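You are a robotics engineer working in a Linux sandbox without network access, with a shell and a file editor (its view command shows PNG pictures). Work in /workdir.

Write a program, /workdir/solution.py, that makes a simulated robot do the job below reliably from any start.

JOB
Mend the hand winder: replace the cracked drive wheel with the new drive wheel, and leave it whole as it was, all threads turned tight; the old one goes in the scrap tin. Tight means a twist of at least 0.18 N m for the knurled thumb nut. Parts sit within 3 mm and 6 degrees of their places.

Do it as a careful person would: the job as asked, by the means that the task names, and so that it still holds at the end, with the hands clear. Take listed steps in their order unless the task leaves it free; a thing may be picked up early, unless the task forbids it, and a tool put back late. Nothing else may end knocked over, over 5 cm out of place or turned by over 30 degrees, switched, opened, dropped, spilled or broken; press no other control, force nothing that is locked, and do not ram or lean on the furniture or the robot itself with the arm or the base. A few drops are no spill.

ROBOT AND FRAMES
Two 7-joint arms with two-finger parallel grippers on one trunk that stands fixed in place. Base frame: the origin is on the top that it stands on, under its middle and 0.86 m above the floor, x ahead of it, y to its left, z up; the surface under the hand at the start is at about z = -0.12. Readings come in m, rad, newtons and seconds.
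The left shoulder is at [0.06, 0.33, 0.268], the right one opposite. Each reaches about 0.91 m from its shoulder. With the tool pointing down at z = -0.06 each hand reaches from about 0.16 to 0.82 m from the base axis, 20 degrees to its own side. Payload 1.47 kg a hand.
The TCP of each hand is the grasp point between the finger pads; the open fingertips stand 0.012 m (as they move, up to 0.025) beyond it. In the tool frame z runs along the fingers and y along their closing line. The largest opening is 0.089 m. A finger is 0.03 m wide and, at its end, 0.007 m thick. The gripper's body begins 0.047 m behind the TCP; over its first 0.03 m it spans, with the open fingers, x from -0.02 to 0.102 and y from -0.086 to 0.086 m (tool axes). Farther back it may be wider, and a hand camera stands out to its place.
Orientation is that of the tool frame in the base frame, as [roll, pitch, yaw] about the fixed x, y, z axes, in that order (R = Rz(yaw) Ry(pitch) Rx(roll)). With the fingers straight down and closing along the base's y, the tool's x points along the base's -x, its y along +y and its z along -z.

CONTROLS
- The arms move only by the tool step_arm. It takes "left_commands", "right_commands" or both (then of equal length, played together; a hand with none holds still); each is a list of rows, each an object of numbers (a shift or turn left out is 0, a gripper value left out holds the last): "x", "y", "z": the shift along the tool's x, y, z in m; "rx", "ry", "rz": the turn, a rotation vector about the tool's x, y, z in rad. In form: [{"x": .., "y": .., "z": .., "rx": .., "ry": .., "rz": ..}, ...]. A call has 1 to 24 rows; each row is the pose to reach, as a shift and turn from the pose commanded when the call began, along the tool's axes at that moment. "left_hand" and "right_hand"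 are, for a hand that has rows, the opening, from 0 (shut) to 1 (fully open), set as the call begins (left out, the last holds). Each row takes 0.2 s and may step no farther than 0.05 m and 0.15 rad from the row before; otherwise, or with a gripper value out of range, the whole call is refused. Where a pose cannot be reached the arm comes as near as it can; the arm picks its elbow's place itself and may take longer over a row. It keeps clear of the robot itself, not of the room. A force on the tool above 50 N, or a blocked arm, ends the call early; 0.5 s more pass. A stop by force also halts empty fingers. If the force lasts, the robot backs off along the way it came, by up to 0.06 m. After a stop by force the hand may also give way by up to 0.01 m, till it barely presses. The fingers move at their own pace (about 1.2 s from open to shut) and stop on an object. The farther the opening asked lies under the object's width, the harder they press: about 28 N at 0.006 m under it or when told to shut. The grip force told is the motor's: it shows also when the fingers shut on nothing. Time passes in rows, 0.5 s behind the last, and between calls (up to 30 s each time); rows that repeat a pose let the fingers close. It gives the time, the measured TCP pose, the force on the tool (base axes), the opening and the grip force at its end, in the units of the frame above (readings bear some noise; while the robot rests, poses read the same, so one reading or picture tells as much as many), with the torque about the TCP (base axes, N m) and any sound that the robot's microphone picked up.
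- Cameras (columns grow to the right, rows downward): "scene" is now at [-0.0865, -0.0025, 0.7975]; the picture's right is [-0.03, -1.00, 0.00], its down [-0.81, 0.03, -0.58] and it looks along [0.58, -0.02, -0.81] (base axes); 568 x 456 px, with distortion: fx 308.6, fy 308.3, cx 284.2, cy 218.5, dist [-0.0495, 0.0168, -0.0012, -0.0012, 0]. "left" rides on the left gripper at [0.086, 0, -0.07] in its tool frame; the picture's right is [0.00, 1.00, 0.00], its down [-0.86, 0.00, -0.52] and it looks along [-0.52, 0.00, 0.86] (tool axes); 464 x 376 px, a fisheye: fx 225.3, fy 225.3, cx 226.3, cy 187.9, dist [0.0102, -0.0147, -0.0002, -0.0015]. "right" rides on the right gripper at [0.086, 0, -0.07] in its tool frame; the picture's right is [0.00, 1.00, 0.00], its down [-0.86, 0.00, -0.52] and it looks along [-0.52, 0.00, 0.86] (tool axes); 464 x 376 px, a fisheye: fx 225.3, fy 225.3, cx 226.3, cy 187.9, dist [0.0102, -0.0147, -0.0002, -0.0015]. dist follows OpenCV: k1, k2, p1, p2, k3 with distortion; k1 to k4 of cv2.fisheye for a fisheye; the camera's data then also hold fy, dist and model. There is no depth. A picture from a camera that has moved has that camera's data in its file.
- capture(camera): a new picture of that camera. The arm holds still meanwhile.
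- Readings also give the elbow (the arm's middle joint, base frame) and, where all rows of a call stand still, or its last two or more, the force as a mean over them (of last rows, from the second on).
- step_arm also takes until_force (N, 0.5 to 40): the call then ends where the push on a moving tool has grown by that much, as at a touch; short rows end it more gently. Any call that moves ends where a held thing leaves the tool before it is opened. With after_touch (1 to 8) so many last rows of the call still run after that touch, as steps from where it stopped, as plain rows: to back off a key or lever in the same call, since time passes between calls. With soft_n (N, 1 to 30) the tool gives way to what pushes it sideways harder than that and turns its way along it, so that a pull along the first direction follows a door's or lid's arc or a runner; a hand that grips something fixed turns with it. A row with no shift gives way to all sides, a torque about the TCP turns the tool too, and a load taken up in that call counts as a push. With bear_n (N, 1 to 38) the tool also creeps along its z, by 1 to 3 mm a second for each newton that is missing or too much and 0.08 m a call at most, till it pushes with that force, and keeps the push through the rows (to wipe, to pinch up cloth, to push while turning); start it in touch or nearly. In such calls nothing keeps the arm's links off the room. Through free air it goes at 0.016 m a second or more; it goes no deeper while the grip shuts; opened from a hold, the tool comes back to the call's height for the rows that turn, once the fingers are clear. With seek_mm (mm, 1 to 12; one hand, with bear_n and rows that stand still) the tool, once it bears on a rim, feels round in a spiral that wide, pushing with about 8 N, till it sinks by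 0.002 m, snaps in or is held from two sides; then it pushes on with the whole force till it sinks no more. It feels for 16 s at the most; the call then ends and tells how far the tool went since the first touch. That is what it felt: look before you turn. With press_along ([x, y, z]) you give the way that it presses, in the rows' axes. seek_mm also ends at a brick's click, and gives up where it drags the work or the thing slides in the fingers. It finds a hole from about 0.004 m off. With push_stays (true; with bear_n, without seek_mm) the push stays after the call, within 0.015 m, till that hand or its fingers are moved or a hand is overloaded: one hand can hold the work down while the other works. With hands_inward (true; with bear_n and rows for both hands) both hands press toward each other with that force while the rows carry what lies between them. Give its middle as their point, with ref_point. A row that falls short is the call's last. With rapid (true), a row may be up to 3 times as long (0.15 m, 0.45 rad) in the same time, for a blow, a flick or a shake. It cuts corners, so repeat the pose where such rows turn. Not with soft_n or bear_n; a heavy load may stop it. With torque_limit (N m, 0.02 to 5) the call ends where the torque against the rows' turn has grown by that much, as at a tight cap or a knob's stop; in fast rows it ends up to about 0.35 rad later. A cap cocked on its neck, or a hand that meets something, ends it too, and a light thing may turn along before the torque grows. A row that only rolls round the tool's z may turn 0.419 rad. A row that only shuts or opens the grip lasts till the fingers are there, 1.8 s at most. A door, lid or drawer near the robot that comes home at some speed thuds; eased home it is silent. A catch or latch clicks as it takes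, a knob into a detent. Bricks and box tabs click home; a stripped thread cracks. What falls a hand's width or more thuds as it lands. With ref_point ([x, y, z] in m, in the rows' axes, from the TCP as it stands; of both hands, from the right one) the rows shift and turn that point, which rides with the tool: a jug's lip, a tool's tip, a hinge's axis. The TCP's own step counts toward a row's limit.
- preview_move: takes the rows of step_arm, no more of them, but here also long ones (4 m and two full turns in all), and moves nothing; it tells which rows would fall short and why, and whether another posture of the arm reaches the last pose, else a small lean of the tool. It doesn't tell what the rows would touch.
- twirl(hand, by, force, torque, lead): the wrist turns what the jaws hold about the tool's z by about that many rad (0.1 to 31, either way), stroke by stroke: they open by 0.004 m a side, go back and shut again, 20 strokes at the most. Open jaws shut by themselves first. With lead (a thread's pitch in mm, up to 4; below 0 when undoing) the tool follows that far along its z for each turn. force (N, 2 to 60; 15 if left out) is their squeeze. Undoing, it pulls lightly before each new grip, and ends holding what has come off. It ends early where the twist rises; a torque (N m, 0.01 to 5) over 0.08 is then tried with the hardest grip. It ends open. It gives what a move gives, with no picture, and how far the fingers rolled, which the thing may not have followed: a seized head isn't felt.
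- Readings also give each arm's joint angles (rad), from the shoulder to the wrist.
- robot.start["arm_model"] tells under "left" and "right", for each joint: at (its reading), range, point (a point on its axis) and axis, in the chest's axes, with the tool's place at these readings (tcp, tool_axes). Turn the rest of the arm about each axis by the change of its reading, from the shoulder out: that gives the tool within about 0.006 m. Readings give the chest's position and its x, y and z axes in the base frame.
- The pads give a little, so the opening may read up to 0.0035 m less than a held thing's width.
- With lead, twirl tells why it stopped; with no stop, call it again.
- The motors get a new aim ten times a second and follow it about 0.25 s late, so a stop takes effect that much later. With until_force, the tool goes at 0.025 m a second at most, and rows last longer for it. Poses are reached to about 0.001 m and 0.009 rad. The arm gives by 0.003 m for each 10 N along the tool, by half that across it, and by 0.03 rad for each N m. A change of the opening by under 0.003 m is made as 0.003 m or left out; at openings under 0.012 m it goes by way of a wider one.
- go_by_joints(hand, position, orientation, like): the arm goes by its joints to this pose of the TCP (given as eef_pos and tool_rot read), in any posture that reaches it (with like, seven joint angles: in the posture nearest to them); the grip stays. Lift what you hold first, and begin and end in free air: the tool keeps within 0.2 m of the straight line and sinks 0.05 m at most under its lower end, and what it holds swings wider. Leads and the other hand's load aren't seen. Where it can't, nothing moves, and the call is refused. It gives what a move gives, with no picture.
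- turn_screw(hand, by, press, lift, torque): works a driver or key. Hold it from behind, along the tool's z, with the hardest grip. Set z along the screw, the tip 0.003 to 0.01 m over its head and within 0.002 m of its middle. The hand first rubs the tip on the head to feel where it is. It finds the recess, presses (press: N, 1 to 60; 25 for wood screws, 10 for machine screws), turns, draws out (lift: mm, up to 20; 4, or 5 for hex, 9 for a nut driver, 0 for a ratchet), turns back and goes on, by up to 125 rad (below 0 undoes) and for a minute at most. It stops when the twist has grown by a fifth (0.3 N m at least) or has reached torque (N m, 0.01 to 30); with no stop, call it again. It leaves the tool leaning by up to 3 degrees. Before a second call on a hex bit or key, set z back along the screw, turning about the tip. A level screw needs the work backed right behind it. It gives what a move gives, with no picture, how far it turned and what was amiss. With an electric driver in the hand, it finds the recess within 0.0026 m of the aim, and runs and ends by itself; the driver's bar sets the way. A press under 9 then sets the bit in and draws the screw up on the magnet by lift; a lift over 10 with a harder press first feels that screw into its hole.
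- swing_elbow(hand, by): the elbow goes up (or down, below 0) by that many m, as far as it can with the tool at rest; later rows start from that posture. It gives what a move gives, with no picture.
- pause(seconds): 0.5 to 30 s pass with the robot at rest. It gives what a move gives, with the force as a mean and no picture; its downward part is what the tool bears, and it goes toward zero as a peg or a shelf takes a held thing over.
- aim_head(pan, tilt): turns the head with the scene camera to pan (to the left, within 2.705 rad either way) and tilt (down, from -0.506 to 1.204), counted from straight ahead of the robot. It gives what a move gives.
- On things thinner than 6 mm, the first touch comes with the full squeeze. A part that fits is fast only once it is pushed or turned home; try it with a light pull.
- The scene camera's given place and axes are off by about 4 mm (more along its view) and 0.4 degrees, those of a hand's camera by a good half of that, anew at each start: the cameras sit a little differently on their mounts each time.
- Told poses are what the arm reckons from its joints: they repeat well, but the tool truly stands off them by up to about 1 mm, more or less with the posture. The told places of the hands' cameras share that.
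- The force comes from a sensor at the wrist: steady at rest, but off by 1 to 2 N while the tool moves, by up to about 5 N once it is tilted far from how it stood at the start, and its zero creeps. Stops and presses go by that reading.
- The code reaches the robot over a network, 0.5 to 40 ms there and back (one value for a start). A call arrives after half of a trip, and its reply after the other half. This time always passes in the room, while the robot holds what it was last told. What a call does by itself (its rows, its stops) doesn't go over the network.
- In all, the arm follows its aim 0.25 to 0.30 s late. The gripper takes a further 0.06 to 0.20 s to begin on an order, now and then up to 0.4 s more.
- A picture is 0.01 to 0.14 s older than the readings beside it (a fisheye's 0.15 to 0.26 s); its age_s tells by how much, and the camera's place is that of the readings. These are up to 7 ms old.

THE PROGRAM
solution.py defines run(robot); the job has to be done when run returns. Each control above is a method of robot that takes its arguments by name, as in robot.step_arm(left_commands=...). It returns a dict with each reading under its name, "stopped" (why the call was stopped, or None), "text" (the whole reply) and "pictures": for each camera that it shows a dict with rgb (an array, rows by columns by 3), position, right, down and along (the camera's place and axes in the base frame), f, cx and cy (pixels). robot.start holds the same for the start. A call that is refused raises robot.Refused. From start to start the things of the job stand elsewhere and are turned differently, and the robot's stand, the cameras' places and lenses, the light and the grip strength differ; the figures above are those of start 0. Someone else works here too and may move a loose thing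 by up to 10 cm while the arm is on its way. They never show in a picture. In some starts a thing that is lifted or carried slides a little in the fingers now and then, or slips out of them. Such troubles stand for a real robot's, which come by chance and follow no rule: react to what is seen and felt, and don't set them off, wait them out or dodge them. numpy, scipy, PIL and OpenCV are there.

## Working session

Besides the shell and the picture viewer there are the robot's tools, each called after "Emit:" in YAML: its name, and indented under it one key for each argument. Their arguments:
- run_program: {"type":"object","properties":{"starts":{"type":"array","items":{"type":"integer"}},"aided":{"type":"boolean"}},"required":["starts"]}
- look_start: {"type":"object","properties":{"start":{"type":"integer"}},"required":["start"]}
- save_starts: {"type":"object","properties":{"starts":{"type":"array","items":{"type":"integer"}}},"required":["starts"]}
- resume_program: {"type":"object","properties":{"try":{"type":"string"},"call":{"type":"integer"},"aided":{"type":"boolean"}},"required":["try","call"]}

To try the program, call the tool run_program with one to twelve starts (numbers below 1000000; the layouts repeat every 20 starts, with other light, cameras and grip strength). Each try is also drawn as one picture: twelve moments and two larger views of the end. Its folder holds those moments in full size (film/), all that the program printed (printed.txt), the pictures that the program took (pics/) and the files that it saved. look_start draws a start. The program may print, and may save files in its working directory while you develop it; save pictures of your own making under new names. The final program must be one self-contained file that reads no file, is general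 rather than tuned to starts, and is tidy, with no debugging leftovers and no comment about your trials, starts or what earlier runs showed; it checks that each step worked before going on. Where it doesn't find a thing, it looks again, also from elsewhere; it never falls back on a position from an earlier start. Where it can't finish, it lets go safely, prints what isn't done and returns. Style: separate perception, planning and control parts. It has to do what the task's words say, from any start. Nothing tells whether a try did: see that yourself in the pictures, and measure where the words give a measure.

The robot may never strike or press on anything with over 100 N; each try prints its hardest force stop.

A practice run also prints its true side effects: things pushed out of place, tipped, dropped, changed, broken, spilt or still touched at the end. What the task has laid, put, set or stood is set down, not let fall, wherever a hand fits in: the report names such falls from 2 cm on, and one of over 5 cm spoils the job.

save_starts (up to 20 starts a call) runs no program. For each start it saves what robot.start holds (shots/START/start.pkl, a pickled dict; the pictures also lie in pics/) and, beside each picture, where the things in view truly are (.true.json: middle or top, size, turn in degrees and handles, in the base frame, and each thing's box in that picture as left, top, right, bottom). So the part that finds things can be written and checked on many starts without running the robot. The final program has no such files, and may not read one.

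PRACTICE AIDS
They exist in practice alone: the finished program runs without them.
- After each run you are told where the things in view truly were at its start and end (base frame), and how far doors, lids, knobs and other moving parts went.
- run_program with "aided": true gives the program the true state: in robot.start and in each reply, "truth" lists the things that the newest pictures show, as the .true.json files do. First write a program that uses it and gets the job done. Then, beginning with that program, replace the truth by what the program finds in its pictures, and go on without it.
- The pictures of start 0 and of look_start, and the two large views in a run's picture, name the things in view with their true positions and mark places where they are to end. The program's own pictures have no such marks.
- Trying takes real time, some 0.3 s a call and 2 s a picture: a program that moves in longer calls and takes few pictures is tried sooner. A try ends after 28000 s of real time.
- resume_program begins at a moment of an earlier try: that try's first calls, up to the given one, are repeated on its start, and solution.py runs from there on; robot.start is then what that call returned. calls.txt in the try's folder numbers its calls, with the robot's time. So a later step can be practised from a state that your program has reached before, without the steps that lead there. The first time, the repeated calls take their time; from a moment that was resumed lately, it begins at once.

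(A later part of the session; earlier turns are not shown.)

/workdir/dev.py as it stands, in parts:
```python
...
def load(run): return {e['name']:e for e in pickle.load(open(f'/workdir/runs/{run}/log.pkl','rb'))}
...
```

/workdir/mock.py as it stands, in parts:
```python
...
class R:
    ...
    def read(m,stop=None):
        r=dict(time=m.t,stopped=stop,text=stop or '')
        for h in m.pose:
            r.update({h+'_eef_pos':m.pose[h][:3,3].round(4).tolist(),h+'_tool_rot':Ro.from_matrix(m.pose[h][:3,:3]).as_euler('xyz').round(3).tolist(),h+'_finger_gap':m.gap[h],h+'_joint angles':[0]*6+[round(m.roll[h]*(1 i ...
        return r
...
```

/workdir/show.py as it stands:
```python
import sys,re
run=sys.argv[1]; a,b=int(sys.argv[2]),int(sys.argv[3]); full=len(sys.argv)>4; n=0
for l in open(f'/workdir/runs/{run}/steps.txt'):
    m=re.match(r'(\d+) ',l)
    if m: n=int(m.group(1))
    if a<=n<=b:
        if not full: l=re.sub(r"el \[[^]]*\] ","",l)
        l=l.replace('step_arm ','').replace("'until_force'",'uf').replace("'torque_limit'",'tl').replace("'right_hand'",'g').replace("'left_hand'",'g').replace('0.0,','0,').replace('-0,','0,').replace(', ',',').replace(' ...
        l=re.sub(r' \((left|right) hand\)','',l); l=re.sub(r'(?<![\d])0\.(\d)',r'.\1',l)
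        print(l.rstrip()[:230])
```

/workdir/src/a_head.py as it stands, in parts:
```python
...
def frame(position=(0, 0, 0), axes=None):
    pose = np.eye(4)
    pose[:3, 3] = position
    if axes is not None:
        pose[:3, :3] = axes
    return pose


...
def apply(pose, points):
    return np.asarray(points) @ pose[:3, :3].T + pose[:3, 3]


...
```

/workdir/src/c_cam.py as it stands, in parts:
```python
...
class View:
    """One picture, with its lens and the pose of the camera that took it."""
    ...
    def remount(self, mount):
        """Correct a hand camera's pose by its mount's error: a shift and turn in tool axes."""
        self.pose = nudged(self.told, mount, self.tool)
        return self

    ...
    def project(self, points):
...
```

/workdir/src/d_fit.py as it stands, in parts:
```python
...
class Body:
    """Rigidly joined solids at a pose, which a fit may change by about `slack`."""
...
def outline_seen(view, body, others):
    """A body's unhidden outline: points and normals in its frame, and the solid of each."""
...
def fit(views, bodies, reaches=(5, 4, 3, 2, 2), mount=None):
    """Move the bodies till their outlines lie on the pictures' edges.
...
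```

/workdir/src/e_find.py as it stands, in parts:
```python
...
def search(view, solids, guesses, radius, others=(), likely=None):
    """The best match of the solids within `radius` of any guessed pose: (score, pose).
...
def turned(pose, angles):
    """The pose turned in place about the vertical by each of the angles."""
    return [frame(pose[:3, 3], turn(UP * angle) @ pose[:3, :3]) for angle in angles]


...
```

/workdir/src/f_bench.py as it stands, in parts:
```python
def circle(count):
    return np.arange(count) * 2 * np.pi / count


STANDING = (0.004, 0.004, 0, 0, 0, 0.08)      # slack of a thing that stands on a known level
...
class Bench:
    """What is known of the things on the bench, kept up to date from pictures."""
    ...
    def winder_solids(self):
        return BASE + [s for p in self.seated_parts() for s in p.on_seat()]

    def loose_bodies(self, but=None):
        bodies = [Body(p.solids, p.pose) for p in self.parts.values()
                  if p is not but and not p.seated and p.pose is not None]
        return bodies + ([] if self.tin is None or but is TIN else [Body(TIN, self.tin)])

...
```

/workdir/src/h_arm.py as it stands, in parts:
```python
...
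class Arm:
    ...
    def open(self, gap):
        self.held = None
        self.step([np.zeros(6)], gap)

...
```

Emit:
run_program:
  starts: [0,1,2,3,4,5,7,8,9,10,11,19]
  aided: true

```text
start 0: the program ran to its end; ended at 378 s after 221 calls; force stops 0; side effects: none; picture: runs/017_start0/film.png
truly, at the start (base frame, m): large flywheel middle [0.568, -0.129, -0.07], turned 90.0 degrees; drive wheel middle [0.687, 0.078, -0.086], turned -123.0 degrees; bridge plate middle [0.568, -0.1, -0.068], turned 90.0 degrees; winding core middle [0.568, -0.072, -0.031], turned 90.0 degrees; knurled thumb nut middle [0.568, -0.19, -0.056], turned 90.0 degrees; knurled thumb nut middle [0.568, -0.01, -0.056], turned 90.0 degrees; hand crank middle [0.568, -0.129, -0.043], turned 90.0 degrees; scrap tin top [0.493, 0.15, -0.108], turned 90.0 degrees; scrap tin middle [0.493, 0.15, -0.098], turned 90.0 degrees; hand winder leaflet middle [0.308, -0.1, 0.013], turned 90.0 degrees; winder base middle [0.568, -0.1, -0.083], turned 90.0 degrees; mending board middle [0.578, -0.1, -0.116], turned 90.0 degrees; blue napkin middle [0.486, -0.525, -0.1], its own corners [[0.562, -0.591, -0.116], [0.571, -0.444, -0.114], [0.407, -0.441, -0.116], [0.404, -0.609, -0.098]], 41% lying open; napkin tray middle [0.573, -0.525, -0.1], turned 90.0 degrees; red napkin middle [0.663, -0.522, -0.098], its own corners [[0.742, -0.609, -0.116], [0.723, -0.441, -0.099], [0.577, -0.445, -0.114], [0.582, -0.602, -0.116]], 40% lying open
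truly, at the end (base frame, m): large flywheel middle [0.567, -0.129, -0.07], turned 89.0 degrees; drive wheel middle [0.687, 0.078, -0.086], turned -123.0 degrees; bridge plate middle [0.626, -0.203, -0.096], turned 69.0 degrees; winding core middle [0.679, -0.181, -0.081], turned 90.0 degrees; knurled thumb nut middle [0.459, -0.1, -0.104], turned -127.0 degrees; knurled thumb nut middle [0.459, 0.02, -0.104], turned -43.0 degrees; hand crank middle [0.457, -0.22, -0.093], turned 0.0 degrees; cracked drive wheel middle [0.567, -0.071, -0.068], turned 90.0 degrees; scrap tin top [0.493, 0.15, -0.108], turned 90.0 degrees; blue napkin middle [0.486, -0.525, -0.1], its own corners [[0.562, -0.591, -0.116], [0.571, -0.444, -0.114], [0.407, -0.441, -0.116], [0.404, -0.609, -0.098]], 41% lying open; napkin tray middle [0.573, -0.525, -0.1], turned 90.0 degrees
[208 366s] TEXT pped in row 3 (right hand): the held thing left the tool; the commanded pose is now the measured one
[208 366s] TROUBLE the bridge plate slipped out of the fingers
[221 378s] end

start 1: the program ran to its end; ended at 630 s after 324 calls; force stops 0; side effects: none; picture: runs/017_start1/film.png
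truly, at the start (base frame, m): large flywheel middle [0.568, -0.129, -0.07], turned 90.0 degrees; drive wheel middle [0.645, 0.18, -0.086], turned 126.0 degrees; bridge plate middle [0.568, -0.1, -0.068], turned 90.0 degrees; winding core middle [0.568, -0.072, -0.031], turned 90.0 degrees; knurled thumb nut middle [0.568, -0.19, -0.056], turned 90.0 degrees; knurled thumb nut middle [0.568, -0.01, -0.056], turned 90.0 degrees; hand crank middle [0.568, -0.129, -0.043], turned 90.0 degrees; scrap tin top [0.493, 0.15, -0.108], turned 90.0 degrees; scrap tin middle [0.493, 0.15, -0.098], turned 90.0 degrees; blue napkin middle [0.486, -0.525, -0.1], its own corners [[0.562, -0.591, -0.116], [0.571, -0.444, -0.114], [0.407, -0.441, -0.116], [0.404, -0.609, -0.098]], 41% lying open; winder base middle [0.568, -0.1, -0.083], turned 90.0 degrees; napkin tray middle [0.573, -0.525, -0.1], turned 90.0 degrees; red napkin middle [0.663, -0.522, -0.098], its own corners [[0.742, -0.609, -0.116], [0.723, -0.441, -0.099], [0.577, -0.445, -0.114], [0.582, -0.602, -0.116]], 40% lying open; mending board middle [0.578, -0.1, -0.116], turned 90.0 degrees; hand winder leaflet middle [0.308, -0.1, 0.013], turned 90.0 degrees
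truly, at the end (base frame, m): large flywheel middle [0.569, -0.129, -0.07], turned 90.0 degrees; drive wheel middle [0.646, 0.18, -0.086], turned 126.0 degrees; bridge plate middle [0.578, -0.32, -0.108], turned 0.0 degrees; winding core middle [0.677, -0.199, -0.081], turned 90.0 degrees; knurled thumb nut middle [0.457, -0.101, -0.104], turned -126.0 degrees; knurled thumb nut middle [0.457, 0.019, -0.104], turned -39.0 degrees; hand crank middle [0.458, -0.22, -0.093], turned 0.0 degrees; cracked drive wheel middle [0.492, 0.15, -0.082], turned -45.0 degrees; scrap tin top [0.494, 0.15, -0.108], turned 90.0 degrees; blue napkin middle [0.486, -0.525, -0.1], its own corners [[0.562, -0.591, -0.116], [0.571, -0.444, -0.114], [0.407, -0.441, -0.116], [0.404, -0.609, -0.098]], 41% lying open; napkin tray middle [0.573, -0.525, -0.1], turned 90.0 degrees
[263 458s] TROUBLE the hand's camera does not show the winder
Trouble as I tried to put on the new drive wheel: the hand's camera does not show the winder
[265 458s] recover 
[281 502s] TROUBLE the hand's camera does not show the winder
Trouble as I tried to put on the new drive wheel: the hand's camera does not show the winder
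[283 502s] recover 
[299 546s] TROUBLE the hand's camera does not show the winder
Trouble as I tried to put on the new drive wheel: the hand's camera does not show the winder
[301 546s] recover 
[317 590s] TROUBLE the hand's camera does not show the winder
Trouble as I tried to put on the new drive wheel: the hand's camera does not show the winder
[319 590s] recover 
Not done: put on the new drive wheel; put on the bridge plate; put on the thumb nut by the crank; put on the thumb nut by the core; put on the hand crank; put on the winding core
[324 630s] end

start 2: the program ran to its end; ended at 831 s after 482 calls; force stops 0; side effects: none; picture: runs/017_start2/film.png
truly, at the start (base frame, m): large flywheel middle [0.382, 0.129, 0.05], turned -90.0 degrees; drive wheel middle [0.33, -0.121, 0.034], turned -56.0 degrees; bridge plate middle [0.382, 0.1, 0.052], turned -90.0 degrees; winding core middle [0.382, 0.072, 0.089], turned -90.0 degrees; knurled thumb nut middle [0.382, 0.19, 0.064], turned -90.0 degrees; knurled thumb nut middle [0.382, 0.01, 0.064], turned -90.0 degrees; hand crank middle [0.382, 0.129, 0.077], turned -90.0 degrees; scrap tin top [0.457, -0.15, 0.012], turned -90.0 degrees; scrap tin middle [0.457, -0.15, 0.022], turned -90.0 degrees; hand winder leaflet middle [0.642, 0.1, 0.133], turned -90.0 degrees; winder base middle [0.382, 0.1, 0.037], turned -90.0 degrees; mending board middle [0.372, 0.1, 0.004], turned -90.0 degrees; blue napkin middle [0.464, 0.525, 0.02], its own corners [[0.387, 0.591, 0.004], [0.379, 0.444, 0.006], [0.542, 0.441, 0.004], [0.545, 0.609, 0.022]], 41% lying open; napkin tray middle [0.377, 0.525, 0.02], turned -90.0 degrees; red napkin middle [0.287, 0.522, 0.022], its own corners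 [[0.207, 0.609, 0.004], [0.227, 0.441, 0.021], [0.373, 0.445, 0.006], [0.367, 0.602, 0.004]], 40% lying open
truly, at the end (base frame, m): large flywheel middle [0.382, 0.13, 0.05], turned -90.0 degrees; drive wheel middle [0.382, 0.072, 0.052], turned -56.0 degrees; bridge plate middle [0.383, 0.1, 0.052], turned -90.0 degrees; winding core middle [0.382, 0.072, 0.089], turned -89.0 degrees; knurled thumb nut middle [0.382, 0.191, 0.064], turned 94.0 degrees; knurled thumb nut middle [0.383, 0.011, 0.064], turned 135.0 degrees; hand crank middle [0.382, 0.13, 0.077], turned -90.0 degrees; cracked drive wheel middle [0.457, -0.149, 0.038], turned -90.0 degrees; scrap tin top [0.457, -0.15, 0.012], turned -90.0 degrees; red napkin middle [0.287, 0.522, 0.022], its own corners [[0.207, 0.609, 0.004], [0.227, 0.441, 0.021], [0.373, 0.445, 0.006], [0.367, 0.602, 0.004]], 40% lying open; napkin tray middle [0.377, 0.525, 0.02], turned -90.0 degrees; blue napkin middle [0.464, 0.525, 0.02], its own corners [[0.387, 0.591, 0.004], [0.379, 0.444, 0.006], [0.542, 0.441, 0.004], [0.545, 0.609, 0.022]], 41% lying open
[74 127s] TROUBLE the hand crank does not come free
Trouble as I tried to take off the hand crank: the hand crank does not come free
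[76 127s] recover 
[446 780s] TEXT by as much as was asked; the commanded pose now lies on the row's line, as far along as the tool got
The winder is mended.
[482 831s] end

start 3: the program ran to its end; ended at 881 s after 532 calls; force stops 1, the hardest at 50 N; side effects: none; picture: runs/017_start3/film.png
truly, at the start (base frame, m): large flywheel middle [0.568, -0.129, -0.07], turned 90.0 degrees; drive wheel middle [0.707, 0.007, -0.086], turned -58.0 degrees; bridge plate middle [0.568, -0.1, -0.068], turned 90.0 degrees; winding core middle [0.568, -0.071, -0.031], turned 90.0 degrees; knurled thumb nut middle [0.568, -0.19, -0.056], turned 90.0 degrees; knurled thumb nut middle [0.568, -0.01, -0.056], turned 90.0 degrees; hand crank middle [0.568, -0.129, -0.043], turned 90.0 degrees; cracked drive wheel middle [0.568, -0.071, -0.068], turned 90.0 degrees; scrap tin top [0.543, 0.125, -0.108], turned 10.0 degrees; hand winder leaflet middle [0.302, -0.069, 0.013], turned 91.0 degrees; scrap tin middle [0.543, 0.125, -0.098], turned 10.0 degrees; winder base middle [0.568, -0.1, -0.083], turned 90.0 degrees; mending board middle [0.578, -0.1, -0.116], turned 90.0 degrees
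truly, at the end (base frame, m): large flywheel middle [0.569, -0.13, -0.07], turned 90.0 degrees; drive wheel middle [0.568, -0.072, -0.068], turned -148.0 degrees; bridge plate middle [0.569, -0.101, -0.068], turned 90.0 degrees; winding core middle [0.455, -0.218, -0.081], turned 0.0 degrees; knurled thumb nut middle [0.568, -0.191, -0.056], turned -25.0 degrees; knurled thumb nut middle [0.568, -0.011, -0.056], turned 80.0 degrees; hand crank middle [0.569, -0.13, -0.043], turned 89.0 degrees; cracked drive wheel middle [0.545, 0.124, -0.082], turned 100.0 degrees; scrap tin top [0.543, 0.125, -0.108], turned 11.0 degrees; blue napkin middle [0.486, -0.525, -0.1], its own corners [[0.563, -0.591, -0.116], [0.571, -0.444, -0.114], [0.408, -0.441, -0.116], [0.404, -0.609, -0.098]], 41% lying open; napkin tray middle [0.573, -0.525, -0.1], turned 90.0 degrees
] recover 
[481 818s] TEXT stops so far: 1, the hardest at 50 N
[482 819s] TEXT stops so far: 1, the hardest at 50 N
[483 820s] TEXT stops so far: 1, the hardest at 50 N
[484 821s] TEXT stops so far: 1, the hardest at 50 N
[486 822s] TEXT stops so far: 1, the hardest at 50 N
[487 827s] TEXT stops so far: 1, the hardest at 50 N
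[488 828s] TEXT stops so far: 1, the hardest at 50 N
[489 830s] TEXT stops so far: 1, the hardest at 50 N
[490 831s] TEXT stops so far: 1, the hardest at 50 N
[493 834s] TEXT stops so far: 1, the hardest at 50 N
[493 834s] TROUBLE the hand crank does not come free
Trouble as I tried to put on the hand crank: the hand crank does not come free
[495 834s] recover 
[496 836s] TEXT stops so far: 1, the hardest at 50 N
[497 836s] TEXT stops so far: 1, the hardest at 50 N
[498 838s] TEXT stops so far: 1, the hardest at 50 N
[499 839s] TEXT stops so far: 1, the hardest at 50 N
[501 840s] TEXT stops so far: 1, the hardest at 50 N
[502 845s] TEXT stops so far: 1, the hardest at 50 N
[503 846s] TEXT stops so far: 1, the hardest at 50 N
[504 848s] TEXT stops so far: 1, the hardest at 50 N
[505 848s] TEXT stops so far: 1, the hardest at 50 N
[508 852s] TEXT stops so far: 1, the hardest at 50 N
[508 852s] TROUBLE the hand crank does not come free
Trouble as I tried to put on the hand crank: the hand crank does not come free
[510 852s] recover 
[511 853s] TEXT stops so far: 1, the hardest at 50 N
[512 854s] TEXT stops so far: 1, the hardest at 50 N
[513 856s] TEXT stops so far: 1, the hardest at 50 N
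[514 856s] TEXT stops so far: 1, the hardest at 50 N
[516 858s] TEXT stops so far: 1, the hardest at 50 N
[517 862s] TEXT stops so far: 1, the hardest at 50 N
[518 864s] TEXT stops so far: 1, the hardest at 50 N
[519 866s] TEXT stops so far: 1, the hardest at 50 N
[520 866s] TEXT stops so far: 1, the hardest at 50 N
[523 870s] TEXT stops so far: 1, the hardest at 50 N
[523 870s] TROUBLE the hand crank does not come free
Trouble as I tried to put on the hand crank: the hand crank does not come free
[525 870s] recover 
[526 872s] TEXT stops so far: 1, the hardest at 50 N
[527 873s] TEXT stops so far: 1, the hardest at 50 N
[528 874s] TEXT stops so far: 1, the hardest at 50 N
[529 876s] TEXT stops so far: 1, the hardest at 50 N
[530 877s] TEXT stops so far: 1, the hardest at 50 N
[531 879s] TEXT stops so far: 1, the hardest at 50 N
[532 881s] TEXT stops so far: 1, the hardest at 50 N
Not done: put on the hand crank; put on the winding core
[532 881s] end

start 4: the program ran to its end; ended at 623 s after 324 calls; force stops 0; side effects: none; picture: runs/017_start4/film.png
truly, at the start (base frame, m): large flywheel middle [0.568, -0.129, -0.07], turned 90.0 degrees; drive wheel middle [0.609, 0.101, -0.086], turned -12.0 degrees; bridge plate middle [0.568, -0.1, -0.068], turned 90.0 degrees; winding core middle [0.568, -0.072, -0.031], turned 90.0 degrees; knurled thumb nut middle [0.568, -0.19, -0.056], turned 90.0 degrees; knurled thumb nut middle [0.568, -0.01, -0.056], turned 90.0 degrees; hand crank middle [0.568, -0.129, -0.043], turned 90.0 degrees; cracked drive wheel middle [0.568, -0.072, -0.068], turned 90.0 degrees; scrap tin top [0.493, 0.15, -0.108], turned 90.0 degrees; hand winder leaflet middle [0.308, -0.1, 0.013], turned 90.0 degrees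; scrap tin middle [0.493, 0.15, -0.098], turned 90.0 degrees; winder base middle [0.568, -0.1, -0.083], turned 90.0 degrees; mending board middle [0.578, -0.1, -0.116], turned 90.0 degrees; blue napkin middle [0.486, -0.525, -0.1], its own corners [[0.562, -0.591, -0.116], [0.571, -0.444, -0.114], [0.407, -0.441, -0.116], [0.404, -0.609, -0.098]], 41% lying open
truly, at the end (base frame, m): large flywheel middle [0.568, -0.13, -0.07], turned 90.0 degrees; drive wheel middle [0.609, 0.101, -0.086], turned -12.0 degrees; bridge plate middle [0.578, -0.298, -0.108], turned 0.0 degrees; winding core middle [0.457, 0.021, -0.081], turned 0.0 degrees; knurled thumb nut middle [0.456, -0.099, -0.104], turned -129.0 degrees; knurled thumb nut middle [0.458, -0.179, -0.104], turned -39.0 degrees; hand crank middle [0.697, -0.198, -0.093], turned 90.0 degrees; cracked drive wheel middle [0.491, 0.149, -0.082], turned -45.0 degrees; scrap tin top [0.493, 0.15, -0.108], turned 90.0 degrees; blue napkin middle [0.486, -0.525, -0.1], its own corners [[0.562, -0.591, -0.116], [0.571, -0.444, -0.114], [0.407, -0.441, -0.116], [0.404, -0.609, -0.098]], 41% lying open; napkin tray middle [0.573, -0.525, -0.1], turned 90.0 degrees
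[263 449s] TROUBLE the hand's camera does not show the winder
Trouble as I tried to put on the new drive wheel: the hand's camera does not show the winder
[265 449s] recover 
[281 494s] TROUBLE the hand's camera does not show the winder
Trouble as I tried to put on the new drive wheel: the hand's camera does not show the winder
[283 494s] recover 
[299 538s] TROUBLE the hand's camera does not show the winder
Trouble as I tried to put on the new drive wheel: the hand's camera does not show the winder
[301 538s] recover 
[317 584s] TROUBLE the hand's camera does not show the winder
Trouble as I tried to put on the new drive wheel: the hand's camera does not show the winder
[319 584s] recover 
Not done: put on the new drive wheel; put on the bridge plate; put on the thumb nut by the crank; put on the thumb nut by the core; put on the hand crank; put on the winding core
[324 622s] end

start 5: the program ran to its end; ended at 378 s after 164 calls; force stops 0; side effects: none; picture: runs/017_start5/film.png
truly, at the start (base frame, m): large flywheel middle [0.332, 0.129, 0.05], turned -90.0 degrees; drive wheel middle [0.264, -0.049, 0.034], turned -179.0 degrees; bridge plate middle [0.332, 0.1, 0.052], turned -90.0 degrees; winding core middle [0.332, 0.072, 0.089], turned -90.0 degrees; knurled thumb nut middle [0.332, 0.19, 0.064], turned -90.0 degrees; knurled thumb nut middle [0.332, 0.01, 0.064], turned -90.0 degrees; hand crank middle [0.332, 0.129, 0.077], turned -90.0 degrees; scrap tin top [0.407, -0.15, 0.012], turned -90.0 degrees; blue napkin middle [0.414, 0.525, 0.02], its own corners [[0.337, 0.591, 0.004], [0.329, 0.444, 0.006], [0.492, 0.441, 0.004], [0.495, 0.609, 0.022]], 41% lying open; hand winder leaflet middle [0.592, 0.1, 0.133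], turned -90.0 degrees; scrap tin middle [0.407, -0.15, 0.022], turned -90.0 degrees; napkin tray middle [0.327, 0.525, 0.02], turned -90.0 degrees; winder base middle [0.332, 0.1, 0.037], turned -90.0 degrees; red napkin middle [0.237, 0.522, 0.022], its own corners [[0.157, 0.609, 0.004], [0.177, 0.441, 0.021], [0.323, 0.445, 0.006], [0.317, 0.602, 0.004]], 40% lying open; mending board middle [0.322, 0.1, 0.004], turned -90.0 degrees
truly, at the end (base frame, m): large flywheel middle [0.332, 0.129, 0.05], turned -90.0 degrees; drive wheel middle [0.264, -0.049, 0.034], turned -179.0 degrees; bridge plate middle [0.332, 0.1, 0.052], turned -90.0 degrees; winding core middle [0.332, 0.072, 0.089], turned -90.0 degrees; knurled thumb nut middle [0.332, 0.19, 0.064], turned -90.0 degrees; knurled thumb nut middle [0.332, 0.01, 0.064], turned -90.0 degrees; hand crank middle [0.332, 0.129, 0.077], turned -90.0 degrees; scrap tin top [0.407, -0.15, 0.012], turned -90.0 degrees; blue napkin middle [0.414, 0.525, 0.02], its own corners [[0.337, 0.591, 0.004], [0.329, 0.444, 0.006], [0.492, 0.441, 0.004], [0.495, 0.609, 0.022]], 41% lying open; napkin tray middle [0.327, 0.525, 0.02], turned -90.0 degrees; red napkin middle [0.237, 0.522, 0.022], its own corners [[0.157, 0.609, 0.004], [0.177, 0.441, 0.021], [0.323, 0.445, 0.006], [0.317, 0.602, 0.004]], 40% lying open
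[36 68s] TROUBLE the hand's camera does not show the winder
Trouble as I tried to find the winder and the things beside it: the hand's camera does not show the winder
[38 68s] recover 
[76 160s] TROUBLE the hand's camera does not show the winder
Trouble as I tried to find the winder and the things beside it: the hand's camera does not show the winder
[78 160s] recover 
[116 248s] TROUBLE the hand's camera does not show the winder
Trouble as I tried to find the winder and the things beside it: the hand's camera does not show the winder
[118 248s] recover 
[156 340s] TROUBLE the hand's camera does not show the winder
Trouble as I tried to find the winder and the things beside it: the hand's camera does not show the winder
[158 340s] recover 
Not done: find the winder and the things beside it; take off the winding core; take off the hand crank; take off the thumb nut by the crank; take off the thumb nut by the core; take off the bridge plate; put the cracked drive wheel in the scrap tin; put on the new drive wheel; put on the bridge plate; put on the thumb nut by the crank; put on the thumb nut by the core; put on the hand crank; put on the winding core
[164 378s] end

start 7: the program ran to its end; ended at 818 s after 463 calls; force stops 0; side effects: none; picture: runs/017_start7/film.png
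truly, at the start (base frame, m): large flywheel middle [0.332, 0.129, 0.05], turned -90.0 degrees; drive wheel middle [0.237, -0.058, 0.034], turned -144.0 degrees; bridge plate middle [0.332, 0.1, 0.052], turned -90.0 degrees; winding core middle [0.332, 0.071, 0.089], turned -90.0 degrees; knurled thumb nut middle [0.332, 0.19, 0.064], turned -90.0 degrees; knurled thumb nut middle [0.332, 0.01, 0.064], turned -90.0 degrees; hand crank middle [0.332, 0.129, 0.077], turned -90.0 degrees; scrap tin top [0.407, -0.15, 0.012], turned -90.0 degrees; red napkin middle [0.237, 0.522, 0.022], its own corners [[0.157, 0.609, 0.004], [0.177, 0.441, 0.021], [0.323, 0.445, 0.006], [0.317, 0.602, 0.004]], 40% lying open; napkin tray middle [0.327, 0.525, 0.02], turned -90.0 degrees; blue napkin middle [0.414, 0.525, 0.02], its own corners [[0.337, 0.591, 0.004], [0.329, 0.444, 0.006], [0.492, 0.441, 0.004], [0.496, 0.609, 0.022]], 41% lying open; scrap tin middle [0.407, -0.15, 0.022], turned -90.0 degrees; hand winder leaflet middle [0.598, 0.055, 0.133], turned -89.0 degrees; winder base middle [0.332, 0.1, 0.037], turned -90.0 degrees; mending board middle [0.322, 0.1, 0.004], turned -90.0 degrees
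truly, at the end (base frame, m): large flywheel middle [0.332, 0.13, 0.05], turned -91.0 degrees; bridge plate middle [0.333, 0.101, 0.052], turned -90.0 degrees; winding core middle [0.332, 0.072, 0.089], turned -90.0 degrees; knurled thumb nut middle [0.332, 0.191, 0.064], turned 117.0 degrees; knurled thumb nut middle [0.332, 0.011, 0.064], turned -97.0 degrees; hand crank middle [0.332, 0.13, 0.077], turned -90.0 degrees; cracked drive wheel middle [0.408, -0.15, 0.038], turned 0.0 degrees; scrap tin top [0.407, -0.15, 0.012], turned -90.0 degrees; blue napkin middle [0.414, 0.525, 0.02], its own corners [[0.337, 0.591, 0.004], [0.329, 0.444, 0.006], [0.492, 0.441, 0.004], [0.496, 0.609, 0.022]], 41% lying open; napkin tray middle [0.327, 0.525, 0.02], turned -90.0 degrees; red napkin middle [0.237, 0.522, 0.022], its own corners [[0.157, 0.609, 0.004], [0.177, 0.441, 0.021], [0.323, 0.445, 0.006], [0.317, 0.602, 0.004]], 40% lying open
[427 766s] TEXT by as much as was asked; the commanded pose now lies on the row's line, as far along as the tool got
The winder is mended.
[463 818s] end

start 8: the program ran to its end; ended at 648 s after 338 calls; force stops 0; side effects: none; picture: runs/017_start8/film.png
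truly, at the start (base frame, m): large flywheel middle [0.568, -0.129, -0.07], turned 90.0 degrees; drive wheel middle [0.634, 0.046, -0.086], turned 175.0 degrees; bridge plate middle [0.568, -0.1, -0.068], turned 90.0 degrees; winding core middle [0.568, -0.072, -0.031], turned 90.0 degrees; knurled thumb nut middle [0.568, -0.19, -0.056], turned 90.0 degrees; knurled thumb nut middle [0.568, -0.01, -0.056], turned 90.0 degrees; hand crank middle [0.568, -0.129, -0.043], turned 90.0 degrees; scrap tin top [0.493, 0.15, -0.108], turned 90.0 degrees; scrap tin middle [0.493, 0.15, -0.098], turned 90.0 degrees; winder base middle [0.568, -0.1, -0.083], turned 90.0 degrees; blue napkin middle [0.486, -0.525, -0.1], its own corners [[0.562, -0.591, -0.116], [0.571, -0.444, -0.114], [0.407, -0.441, -0.116], [0.404, -0.609, -0.098]], 41% lying open; mending board middle [0.578, -0.1, -0.116], turned 90.0 degrees; napkin tray middle [0.573, -0.525, -0.1], turned 90.0 degrees; red napkin middle [0.663, -0.522, -0.098], its own corners [[0.742, -0.609, -0.116], [0.723, -0.441, -0.099], [0.577, -0.445, -0.114], [0.582, -0.602, -0.116]], 40% lying open; hand winder leaflet middle [0.3, -0.085, 0.013], turned 90.0 degrees
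truly, at the end (base frame, m): large flywheel middle [0.567, -0.128, -0.07], turned 91.0 degrees; drive wheel middle [0.633, 0.046, -0.086], turned 175.0 degrees; bridge plate middle [0.575, -0.317, -0.108], turned 0.0 degrees; winding core middle [0.676, -0.216, -0.081], turned 90.0 degrees; knurled thumb nut middle [0.456, -0.097, -0.104], turned -149.0 degrees; knurled thumb nut middle [0.476, 0.044, -0.104], turned -43.0 degrees; hand crank middle [0.456, -0.216, -0.093], turned 1.0 degrees; cracked drive wheel middle [0.492, 0.152, -0.082], turned -41.0 degrees; scrap tin top [0.493, 0.15, -0.108], turned 90.0 degrees; blue napkin middle [0.486, -0.525, -0.1], its own corners [[0.562, -0.591, -0.116], [0.571, -0.444, -0.114], [0.407, -0.441, -0.116], [0.404, -0.609, -0.098]], 41% lying open; napkin tray middle [0.573, -0.525, -0.1], turned 90.0 degrees
[69 117s] TROUBLE the hand crank does not come free
Trouble as I tried to take off the hand crank: the hand crank does not come free
[71 117s] recover 
[277 473s] TROUBLE the hand's camera does not show the winder
Trouble as I tried to put on the new drive wheel: the hand's camera does not show the winder
[279 473s] recover 
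[295 518s] TROUBLE the hand's camera does not show the winder
Trouble as I tried to put on the new drive wheel: the hand's camera does not show the winder
[297 518s] recover 
[313 564s] TROUBLE the hand's camera does not show the winder
Trouble as I tried to put on the new drive wheel: the hand's camera does not show the winder
[315 564s] recover 
[331 609s] TROUBLE the hand's camera does not show the winder
Trouble as I tried to put on the new drive wheel: the hand's camera does not show the winder
[333 609s] recover 
Not done: put on the new drive wheel; put on the bridge plate; put on the thumb nut by the crank; put on the thumb nut by the core; put on the hand crank; put on the winding core
[338 648s] end

start 9: the program ran to its end; ended at 384 s after 227 calls; force stops 0; side effects: none; picture: runs/017_start9/film.png
truly, at the start (base frame, m): large flywheel middle [0.382, 0.129, 0.05], turned -90.0 degrees; drive wheel middle [0.2, -0.123, 0.031], turned -33.0 degrees; bridge plate middle [0.382, 0.1, 0.052], turned -90.0 degrees; winding core middle [0.382, 0.071, 0.089], turned -90.0 degrees; knurled thumb nut middle [0.382, 0.19, 0.064], turned -90.0 degrees; knurled thumb nut middle [0.382, 0.01, 0.064], turned -90.0 degrees; hand crank middle [0.382, 0.129, 0.077], turned -90.0 degrees; cracked drive wheel middle [0.382, 0.071, 0.052], turned -90.0 degrees; scrap tin top [0.457, -0.15, 0.012], turned -90.0 degrees; scrap tin middle [0.457, -0.15, 0.022], turned -90.0 degrees; winder base middle [0.382, 0.1, 0.037], turned -90.0 degrees; mending board middle [0.372, 0.1, 0.004], turned -90.0 degrees; hand winder leaflet middle [0.646, 0.098, 0.133], turned -89.0 degrees; blue napkin middle [0.464, 0.525, 0.02], its own corners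 [[0.387, 0.591, 0.004], [0.379, 0.444, 0.006], [0.542, 0.441, 0.004], [0.546, 0.609, 0.022]], 41% lying open; napkin tray middle [0.377, 0.525, 0.02], turned -90.0 degrees; red napkin middle [0.287, 0.522, 0.022], its own corners [[0.207, 0.609, 0.004], [0.227, 0.441, 0.021], [0.373, 0.445, 0.006], [0.367, 0.602, 0.004]], 40% lying open
truly, at the end (base frame, m): large flywheel middle [0.382, 0.129, 0.05], turned -90.0 degrees; drive wheel middle [0.2, -0.123, 0.031], turned -33.0 degrees; bridge plate middle [0.373, 0.301, 0.012], turned 0.0 degrees; winding core middle [0.314, -0.079, 0.039], turned -90.0 degrees; knurled thumb nut middle [0.273, 0.02, 0.016], turned -163.0 degrees; knurled thumb nut middle [0.473, -0.04, 0.016], turned 96.0 degrees; hand crank middle [0.254, 0.1, 0.027], turned 0.0 degrees; cracked drive wheel middle [0.397, -0.042, 0.034], turned -87.0 degrees; scrap tin top [0.457, -0.15, 0.012], turned -90.0 degrees; red napkin middle [0.287, 0.522, 0.022], its own corners [[0.207, 0.609, 0.004], [0.227, 0.441, 0.021], [0.373, 0.445, 0.006], [0.367, 0.602, 0.004]], 40% lying open; napkin tray middle [0.377, 0.525, 0.02], turned -90.0 degrees; blue napkin middle [0.464, 0.525, 0.02], its own corners [[0.387, 0.591, 0.004], [0.379, 0.444, 0.006], [0.542, 0.441, 0.004], [0.546, 0.609, 0.022]], 41% lying open
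[217 375s] TEXT opped in row 5 (left hand): the held thing left the tool; the commanded pose is now the measured one
[217 375s] TROUBLE the cracked drive wheel slipped out of the fingers
[227 384s] end

start 10: the program ran to its end; ended at 834 s after 468 calls; force stops 0; side effects: none; picture: runs/017_start10/film.png
truly, at the start (base frame, m): large flywheel middle [0.332, 0.129, 0.05], turned -90.0 degrees; drive wheel middle [0.239, 0.047, 0.034], turned 31.0 degrees; bridge plate middle [0.332, 0.1, 0.052], turned -90.0 degrees; winding core middle [0.332, 0.072, 0.089], turned -90.0 degrees; knurled thumb nut middle [0.332, 0.19, 0.064], turned -90.0 degrees; knurled thumb nut middle [0.332, 0.01, 0.064], turned -90.0 degrees; hand crank middle [0.332, 0.129, 0.077], turned -90.0 degrees; scrap tin top [0.407, -0.15, 0.012], turned -90.0 degrees; scrap tin middle [0.407, -0.15, 0.022], turned -90.0 degrees; winder base middle [0.332, 0.1, 0.037], turned -90.0 degrees; hand winder leaflet middle [0.592, 0.1, 0.133], turned -90.0 degrees; mending board middle [0.322, 0.1, 0.004], turned -90.0 degrees; blue napkin middle [0.414, 0.525, 0.02], its own corners [[0.337, 0.591, 0.004], [0.329, 0.444, 0.006], [0.492, 0.441, 0.004], [0.495, 0.609, 0.022]], 41% lying open; napkin tray middle [0.327, 0.525, 0.02], turned -90.0 degrees; red napkin middle [0.237, 0.522, 0.022], its own corners [[0.157, 0.609, 0.004], [0.177, 0.441, 0.021], [0.323, 0.445, 0.006], [0.317, 0.602, 0.004]], 40% lying open
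truly, at the end (base frame, m): large flywheel middle [0.332, 0.128, 0.05], turned -90.0 degrees; bridge plate middle [0.333, 0.099, 0.052], turned -90.0 degrees; winding core middle [0.332, 0.07, 0.089], turned -90.0 degrees; knurled thumb nut middle [0.332, 0.189, 0.064], turned -168.0 degrees; knurled thumb nut middle [0.332, 0.009, 0.064], turned -106.0 degrees; hand crank middle [0.332, 0.128, 0.077], turned -90.0 degrees; cracked drive wheel middle [0.408, -0.151, 0.038], turned -90.0 degrees; scrap tin top [0.407, -0.15, 0.012], turned -90.0 degrees; blue napkin middle [0.414, 0.525, 0.02], its own corners [[0.337, 0.591, 0.004], [0.329, 0.444, 0.006], [0.492, 0.441, 0.004], [0.495, 0.609, 0.022]], 41% lying open; napkin tray middle [0.327, 0.525, 0.02], turned -90.0 degrees; red napkin middle [0.237, 0.522, 0.022], its own corners [[0.157, 0.609, 0.004], [0.177, 0.441, 0.021], [0.323, 0.445, 0.006], [0.317, 0.602, 0.004]], 40% lying open
[436 791s] TEXT by as much as was asked; the commanded pose now lies on the row's line, as far along as the tool got
The winder is mended.
[468 834s] end

start 11: the program ran to its end; ended at 873 s after 494 calls; force stops 0; side effects: none; picture: runs/017_start11/film.png
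truly, at the start (base frame, m): large flywheel middle [0.568, -0.129, -0.07], turned 90.0 degrees; drive wheel middle [0.669, 0.028, -0.086], turned 54.0 degrees; bridge plate middle [0.568, -0.1, -0.068], turned 90.0 degrees; winding core middle [0.568, -0.072, -0.031], turned 90.0 degrees; knurled thumb nut middle [0.568, -0.19, -0.056], turned 90.0 degrees; knurled thumb nut middle [0.568, -0.01, -0.056], turned 90.0 degrees; hand crank middle [0.568, -0.129, -0.043], turned 90.0 degrees; cracked drive wheel middle [0.568, -0.072, -0.068], turned 90.0 degrees; scrap tin top [0.493, 0.15, -0.108], turned 90.0 degrees; hand winder leaflet middle [0.304, -0.095, 0.013], turned 90.0 degrees; scrap tin middle [0.493, 0.15, -0.098], turned 90.0 degrees; winder base middle [0.568, -0.1, -0.083], turned 90.0 degrees; mending board middle [0.578, -0.1, -0.116], turned 90.0 degrees; blue napkin middle [0.486, -0.525, -0.1], its own corners [[0.562, -0.591, -0.116], [0.571, -0.444, -0.114], [0.407, -0.441, -0.116], [0.404, -0.609, -0.098]], 41% lying open
truly, at the end (base frame, m): large flywheel middle [0.568, -0.13, -0.07], turned 89.0 degrees; drive wheel middle [0.569, -0.073, -0.068], turned -37.0 degrees; bridge plate middle [0.569, -0.102, -0.068], turned 89.0 degrees; winding core middle [0.569, -0.072, -0.031], turned 90.0 degrees; knurled thumb nut middle [0.568, -0.191, -0.056], turned 50.0 degrees; knurled thumb nut middle [0.569, -0.011, -0.056], turned 87.0 degrees; hand crank middle [0.568, -0.13, -0.043], turned 88.0 degrees; cracked drive wheel middle [0.492, 0.15, -0.082], turned -45.0 degrees; scrap tin top [0.493, 0.15, -0.108], turned 90.0 degrees; blue napkin middle [0.486, -0.525, -0.1], its own corners [[0.562, -0.591, -0.116], [0.571, -0.444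, -0.114], [0.407, -0.441, -0.116], [0.404, -0.609, -0.098]], 41% lying open; napkin tray middle [0.573, -0.525, -0.1], turned 90.0 degrees
[458 820s] TEXT by as much as was asked; the commanded pose now lies on the row's line, as far along as the tool got
The winder is mended.
[494 873s] end

start 19: the program ran to its end; ended at 633 s after 333 calls; force stops 0; side effects: none; picture: runs/017_start19/film.png
truly, at the start (base frame, m): large flywheel middle [0.568, -0.129, -0.07], turned 90.0 degrees; drive wheel middle [0.723, 0.162, -0.086], turned 32.0 degrees; bridge plate middle [0.568, -0.1, -0.068], turned 90.0 degrees; winding core middle [0.568, -0.072, -0.031], turned 90.0 degrees; knurled thumb nut middle [0.568, -0.19, -0.056], turned 90.0 degrees; knurled thumb nut middle [0.568, -0.01, -0.056], turned 90.0 degrees; hand crank middle [0.568, -0.129, -0.043], turned 90.0 degrees; scrap tin top [0.493, 0.15, -0.108], turned 90.0 degrees; scrap tin middle [0.493, 0.15, -0.098], turned 90.0 degrees; hand winder leaflet middle [0.3, -0.093, 0.013], turned 90.0 degrees; winder base middle [0.568, -0.1, -0.083], turned 90.0 degrees; blue napkin middle [0.486, -0.525, -0.1], its own corners [[0.562, -0.591, -0.116], [0.571, -0.444, -0.114], [0.407, -0.441, -0.116], [0.404, -0.609, -0.098]], 41% lying open; mending board middle [0.578, -0.1, -0.116], turned 90.0 degrees; napkin tray middle [0.573, -0.525, -0.1], turned 90.0 degrees; red napkin middle [0.663, -0.522, -0.098], its own corners [[0.742, -0.609, -0.116], [0.723, -0.441, -0.099], [0.577, -0.445, -0.114], [0.582, -0.602, -0.116]], 40% lying open
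truly, at the end (base frame, m): large flywheel middle [0.567, -0.129, -0.07], turned 90.0 degrees; drive wheel middle [0.723, 0.162, -0.086], turned 32.0 degrees; bridge plate middle [0.579, -0.318, -0.108], turned 0.0 degrees; winding core middle [0.678, -0.178, -0.081], turned 90.0 degrees; knurled thumb nut middle [0.458, -0.119, -0.104], turned -49.0 degrees; knurled thumb nut middle [0.458, 0.022, -0.104], turned -33.0 degrees; hand crank middle [0.459, -0.218, -0.093], turned 0.0 degrees; cracked drive wheel middle [0.492, 0.15, -0.082], turned -44.0 degrees; scrap tin top [0.493, 0.15, -0.108], turned 90.0 degrees; blue napkin middle [0.486, -0.525, -0.1], its own corners [[0.562, -0.591, -0.116], [0.571, -0.444, -0.114], [0.407, -0.441, -0.116], [0.404, -0.609, -0.098]], 41% lying open; napkin tray middle [0.573, -0.525, -0.1], turned 90.0 degrees
[69 120s] TROUBLE the hand crank does not come free
Trouble as I tried to take off the hand crank: the hand crank does not come free
[71 120s] recover 
[272 459s] TROUBLE the hand's camera does not show the winder
Trouble as I tried to put on the new drive wheel: the hand's camera does not show the winder
[274 459s] recover 
[290 504s] TROUBLE the hand's camera does not show the winder
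Trouble as I tried to put on the new drive wheel: the hand's camera does not show the winder
[292 504s] recover 
[308 549s] TROUBLE the hand's camera does not show the winder
Trouble as I tried to put on the new drive wheel: the hand's camera does not show the winder
[310 549s] recover 
[326 594s] TROUBLE the hand's camera does not show the winder
Trouble as I tried to put on the new drive wheel: the hand's camera does not show the winder
[328 594s] recover 
Not done: put on the new drive wheel; put on the bridge plate; put on the thumb nut by the crank; put on the thumb nut by the core; put on the hand crank; put on the winding core
[333 632s] end
```

```bash
cd /workdir && for s in 1 4 5 8 19; do echo "== $s"; grep "^## \(see_winder\|calibrate\|range\)" runs/017_start$s/steps.txt | grep -B1 -m2 "calibrate (None" | cut -c1-150; done; python show.py 017_start1 245 264 | cut -c1-190; python show.py 017_start5 0 37 | grep "^##\|capture"
```

```text
== 1
## see_winder (False, '[570.4, -99.8, -111.7] -90.11 err [1.4, 0.2] 90.0') cpu 106.2
## calibrate (None, '[570.4, -99.8, -111.7] -90.11 err [1.4, 0.2] 90.0') cpu 106.2
## see_winder (False, '[570.4, -99.8, -111.7] -90.11 err [1.4, 0.2] 90.0') cpu 96.1
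## calibrate (None, '[570.4, -99.8, -111.7] -90.11 err [1.4, 0.2] 90.0') cpu 96.1
== 4
## see_winder (False, '[566.8, -102.2, -112.0] -89.94 err [-1.2, -1.2] 90.0') cpu 104.8
## calibrate (None, '[566.8, -102.2, -112.0] -89.94 err [-1.2, -1.2] 90.0') cpu 104.8
## see_winder (False, '[566.8, -102.2, -112.0] -89.94 err [-1.2, -1.2] 90.0') cpu 95.8
## calibrate (None, '[566.8, -102.2, -112.0] -89.94 err [-1.2, -1.2] 90.0') cpu 95.8
== 5
## see_winder (False, '[331.3, 100.3, 8.0] 89.74 err [-0.7, 0.3] -90.0') cpu 84.5
## calibrate (None, '[331.3, 100.3, 8.0] 89.74 err [-0.7, 0.3] -90.0') cpu 84.5
--
## see_winder (False, '[331.0, 100.2, 7.9] 89.77 err [-1.0, 0.2] -90.0') cpu 83.7
## calibrate (None, '[331.0, 100.2, 7.9] 89.77 err [-1.0, 0.2] -90.0') cpu 83.7
== 8
## see_winder (False, '[565.8, -99.6, -112.0] -90.15 err [-1.2, -0.6] 90.0') cpu 105.5
## calibrate (None, '[565.8, -99.6, -112.0] -90.15 err [-1.2, -0.6] 90.0') cpu 105.5
## see_winder (False, '[565.8, -99.6, -112.0] -90.15 err [-1.2, -0.6] 90.0') cpu 93.6
## calibrate (None, '[565.8, -99.6, -112.0] -90.15 err [-1.2, -0.6] 90.0') cpu 93.6
== 19
## see_winder (False, '[565.9, -99.9, -112.0] -89.88 err [-1.1, 0.1] 90.0') cpu 107.1
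## calibrate (None, '[565.9, -99.9, -112.0] -89.88 err [-1.1, 0.1] 90.0') cpu 107.1
## see_winder (False, '[565.9, -99.9, -112.0] -89.88 err [-1.1, 0.1] 90.0') cpu 97.8
## calibrate (None, '[565.9, -99.9, -112.0] -89.88 err [-1.1, 0.1] 90.0') cpu 97.8
245 434.4 r 7 [-.0003,-.0002,-.2588,0,0,.0] {g: 1.0} -> [.5384,-.0887,.2484] [-3.138,.003,.461] q7 -.016 F [.2,.1,-.2] T [-.01,.03,.01] gap .0887
246 437.1 r 11 [-.334,.2711,.0001,-.0028,.0038,.461] -> [.3611,-.4808,.2485] [3.142,-.003,.009] q7 -.208 F [.5,.4,-.2] T [-.06,.07,.02] gap .0887
247 438.1 swing_elbow r 0  {'hand': 'right','by': .2} -> [.3612,-.4806,.2484] [3.14,-.002,-.002] q7 -.271 F [.7,.3,-.1] T [-.05,.11,.02] gap .0887 right hand out of reach,approached as far a
248 441.6 l 11 [.1788,.3791,.0904,.0013,.0038,.4481] -> [.5378,.1014,.249] [-3.14,.003,-.445] q7 .101 F [-.2,0,-.5] T [-.01,-.04,.01] gap .0887
249 444.4 l 7 [.0012,.0015,.2593,-.0016,.003,.0031] -> [.5389,.0993,-.0108] [3.14,-.003,-.452] q7 .314 F [-.3,0,-.3] T [0,-.06,.0] gap .0887
250 446.1 l 5 [.1082,.1636,.0001,.0012,-.0032,.2477] {g: 1.0} -> [.5643,-.0962,-.0104] [3.141,.003,-.7] q7 .258 F [-.2,.2,-.3] T [-.03,-.04,.0] gap .0887
251 448.0 l 7 [0,0,0,0,0,2.658] -> [.5658,-.0953,-.0105] [-3.14,0,2.923] q7 -2.25 F [-.1,.1,-.1] T [-.03,-.03,.0] gap .0887
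252 448.7 l 1 [0,0,0,0,0,.0] -> [.5654,-.0954,-.0101] [-3.14,0,2.925] q7 -2.246 F [-.1,.2,-.1] T [-.03,-.03,.01] gap .0887
253 capture left ['choose_arm','use','calibrate','look']
254 450.3 l 4 [0,0,0,0,0,-1.446] -> [.5653,-.0955,-.0099] [3.14,0,-1.909] q7 -.871 F [0,-.1,.0] T [-.01,-.01,.01] gap .0887
255 451.1 l 1 [0,0,0,0,0,.0] -> [.5654,-.0952,-.0102] [3.14,0,-1.909] q7 -.871 F [0,.1,-.2] T [-.02,-.01,.0] gap .0887
256 capture left ['choose_arm','use','calibrate','look']
257 452.6 l 5 [0,0,0,0,0,-1.671] -> [.565,-.0958,-.0102] [3.138,.002,-.239] q7 .675 F [-.1,0,.0] T [-.02,-.02,.01] gap .0887
258 453.4 l 1 [0,0,0,0,0,.0] -> [.5651,-.0958,-.0101] [3.138,.004,-.242] q7 .672 F [-.1,.2,-.3] T [-.04,-.03,.01] gap .0887
259 capture left ['choose_arm','use','calibrate','look']
260 455.7 l 5 [0,0,0,0,0,-1.728] -> [.5645,-.0952,-.0107] [3.142,.003,1.485] q7 2.234 F [0,0,-.1] T [0,-.01,.0] gap .0887
261 456.4 l 1 [0,0,0,0,0,.0] -> [.5645,-.0952,-.0107] [3.142,.003,1.483] q7 2.234 F [.2,0,-.1] T [-.01,.03,.01] gap .0887
262 capture left ['choose_arm','use','calibrate','look']
263 458.2 l 6 [0,0,0,0,0,2.234] -> [.5642,-.0952,-.0112] [3.14,.004,-.749] q7 .213 F [0,0,-.1] T [0,-.01,.0] gap .0887
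## see_winder (False,'[570.4,-99.8,-111.7] -90.11 err [1.4,.2] 90.0') cpu 106.2
## calibrate (None,'[570.4,-99.8,-111.7] -90.11 err [1.4,.2] 90.0') cpu 106.2
## TROUBLE the hand's camera does not show the winder
264 capture scene ['choose_arm','use','calibrate','_ti']
6 capture scene ['run','survey','<genexpr>','head_view']
8 capture scene ['run','run','survey','head_view']
13 capture left ['run','survey','touch_winder','look']
## range_winder (np.True_,'[331.0,99.5,1.2] 89.68 err [-1.0,-.5] -90.0') cpu 6.2
16 capture left ['run','survey','touch_winder','look']
## range_winder (np.True_,'[331.3,100.3,1.6] 89.74 err [-.7,.3] -90.0') cpu 6.2
## see_layout (np.True_,[[321.8,101.5],[405.4,-146.9],[262.3,-47.0]]) cpu 4.2
26 capture left ['survey','use','calibrate','look']
29 capture left ['survey','use','calibrate','look']
32 capture left ['survey','use','calibrate','look']
35 capture left ['survey','use','calibrate','look']
## see_winder (False,'[331.3,100.3,8.0] 89.74 err [-.7,.3] -90.0') cpu 84.5
## calibrate (None,'[331.3,100.3,8.0] 89.74 err [-.7,.3] -90.0') cpu 84.5
## TROUBLE the hand's camera does not show the winder
37 capture scene ['survey','use','calibrate','_ti']
```

```bash
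cd /workdir && cat > rl.py <<'EOF'
# helpers to replay logged pictures with the current source
import pickle,glob,time,numpy as np,cv2
for f in sorted(glob.glob('/workdir/src/[a-x]_*.py')): exec(open(f).read())
def LOG(run): return {e['name']:e for e in pickle.load(open(f'/workdir/runs/{run}/log.pkl','rb'))}
def state(e):
    b=Bench(); s=e['bench']; b.winder,b.board,b.tin=s['winder'],s['board'],s['tin']
    for k,p in b.parts.items():
        for a,v in s['parts'][k].items(): setattr(p,a,v)
    return b
def view(e,mount=True):
    if e['cam']=='scene': return View(e['pic'])
    v=View(e['pic'],frame(e['p'],e['R']),e['gap']); m=e['bench']['mount'][e['cam']]
    return v.remount(m) if mount and m is not None else v
def paint(v,bodies,k=2,crop=None):
    im=cv2.resize(v.rgb.astype(np.uint8),None,fx=k,fy=k,interpolation=cv2.INTER_CUBIC)
    for i,b in enumerate(bodies):
        p,n,o=outline_seen(v,b,[x for x in bodies if x is not b])
        for x,y in v.project(apply(b.pose,p)): cv2.circle(im,(int((x+.5)*k),int((y+.5)*k)),1,[(0,255,0),(255,0,255),(0,255,255),(255,255,0)][i%4],-1)
    if crop: x,y,w=crop; im=im[y*k:(y+w*3//4)*k,x*k:(x+w)*k]
    return im
def save(ims,c=2,w=700):
    ims=[cv2.resize(i,(w,w*3//4),interpolation=cv2.INTER_AREA) for i in ims]
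    while len(ims)%c: ims.append(np.zeros_like(ims[0]))
    cv2.imwrite('/workdir/v/a.png',np.vstack([np.hstack(ims[i:i+c]) for i in range(0,len(ims),c)])[...,::-1])
def mm(v): return np.round(np.asarray(v)*1e3,1).tolist()
def truth(e,name): return [t for t in e['truth'] or [] if t['name']==name and 'size' in t]
EOF
cat > t15.py <<'EOF'
exec(open('rl.py').read())
ims=[]
for run,n in (('017_start1','253'),('017_start5','26'),('017_start5','29'),('017_start5','35')):
    e=LOG(run)[n]; b=state(e); v=view(e); solids,others=b.winder_solids(),b.loose_bodies()
    score,pose=search(v,solids,turned(b.winder,(-.04,0,.04)),0.008,others); w=Body(solids,pose,STANDING); fit([v],[w,*others]); print(run,n,score,w.support)
    ims.append(paint(v,[w]))
save(ims)
EOF
python t15.py
```

```text
017_start1 253 0.5633542540277668 0.37153419593345655
017_start5 26 0.5833371271984885 0.42245989304812837
017_start5 29 0.6335197275488181 0.45139813581890814
017_start5 35 0.6037286825638989 0.46567967698519513
```

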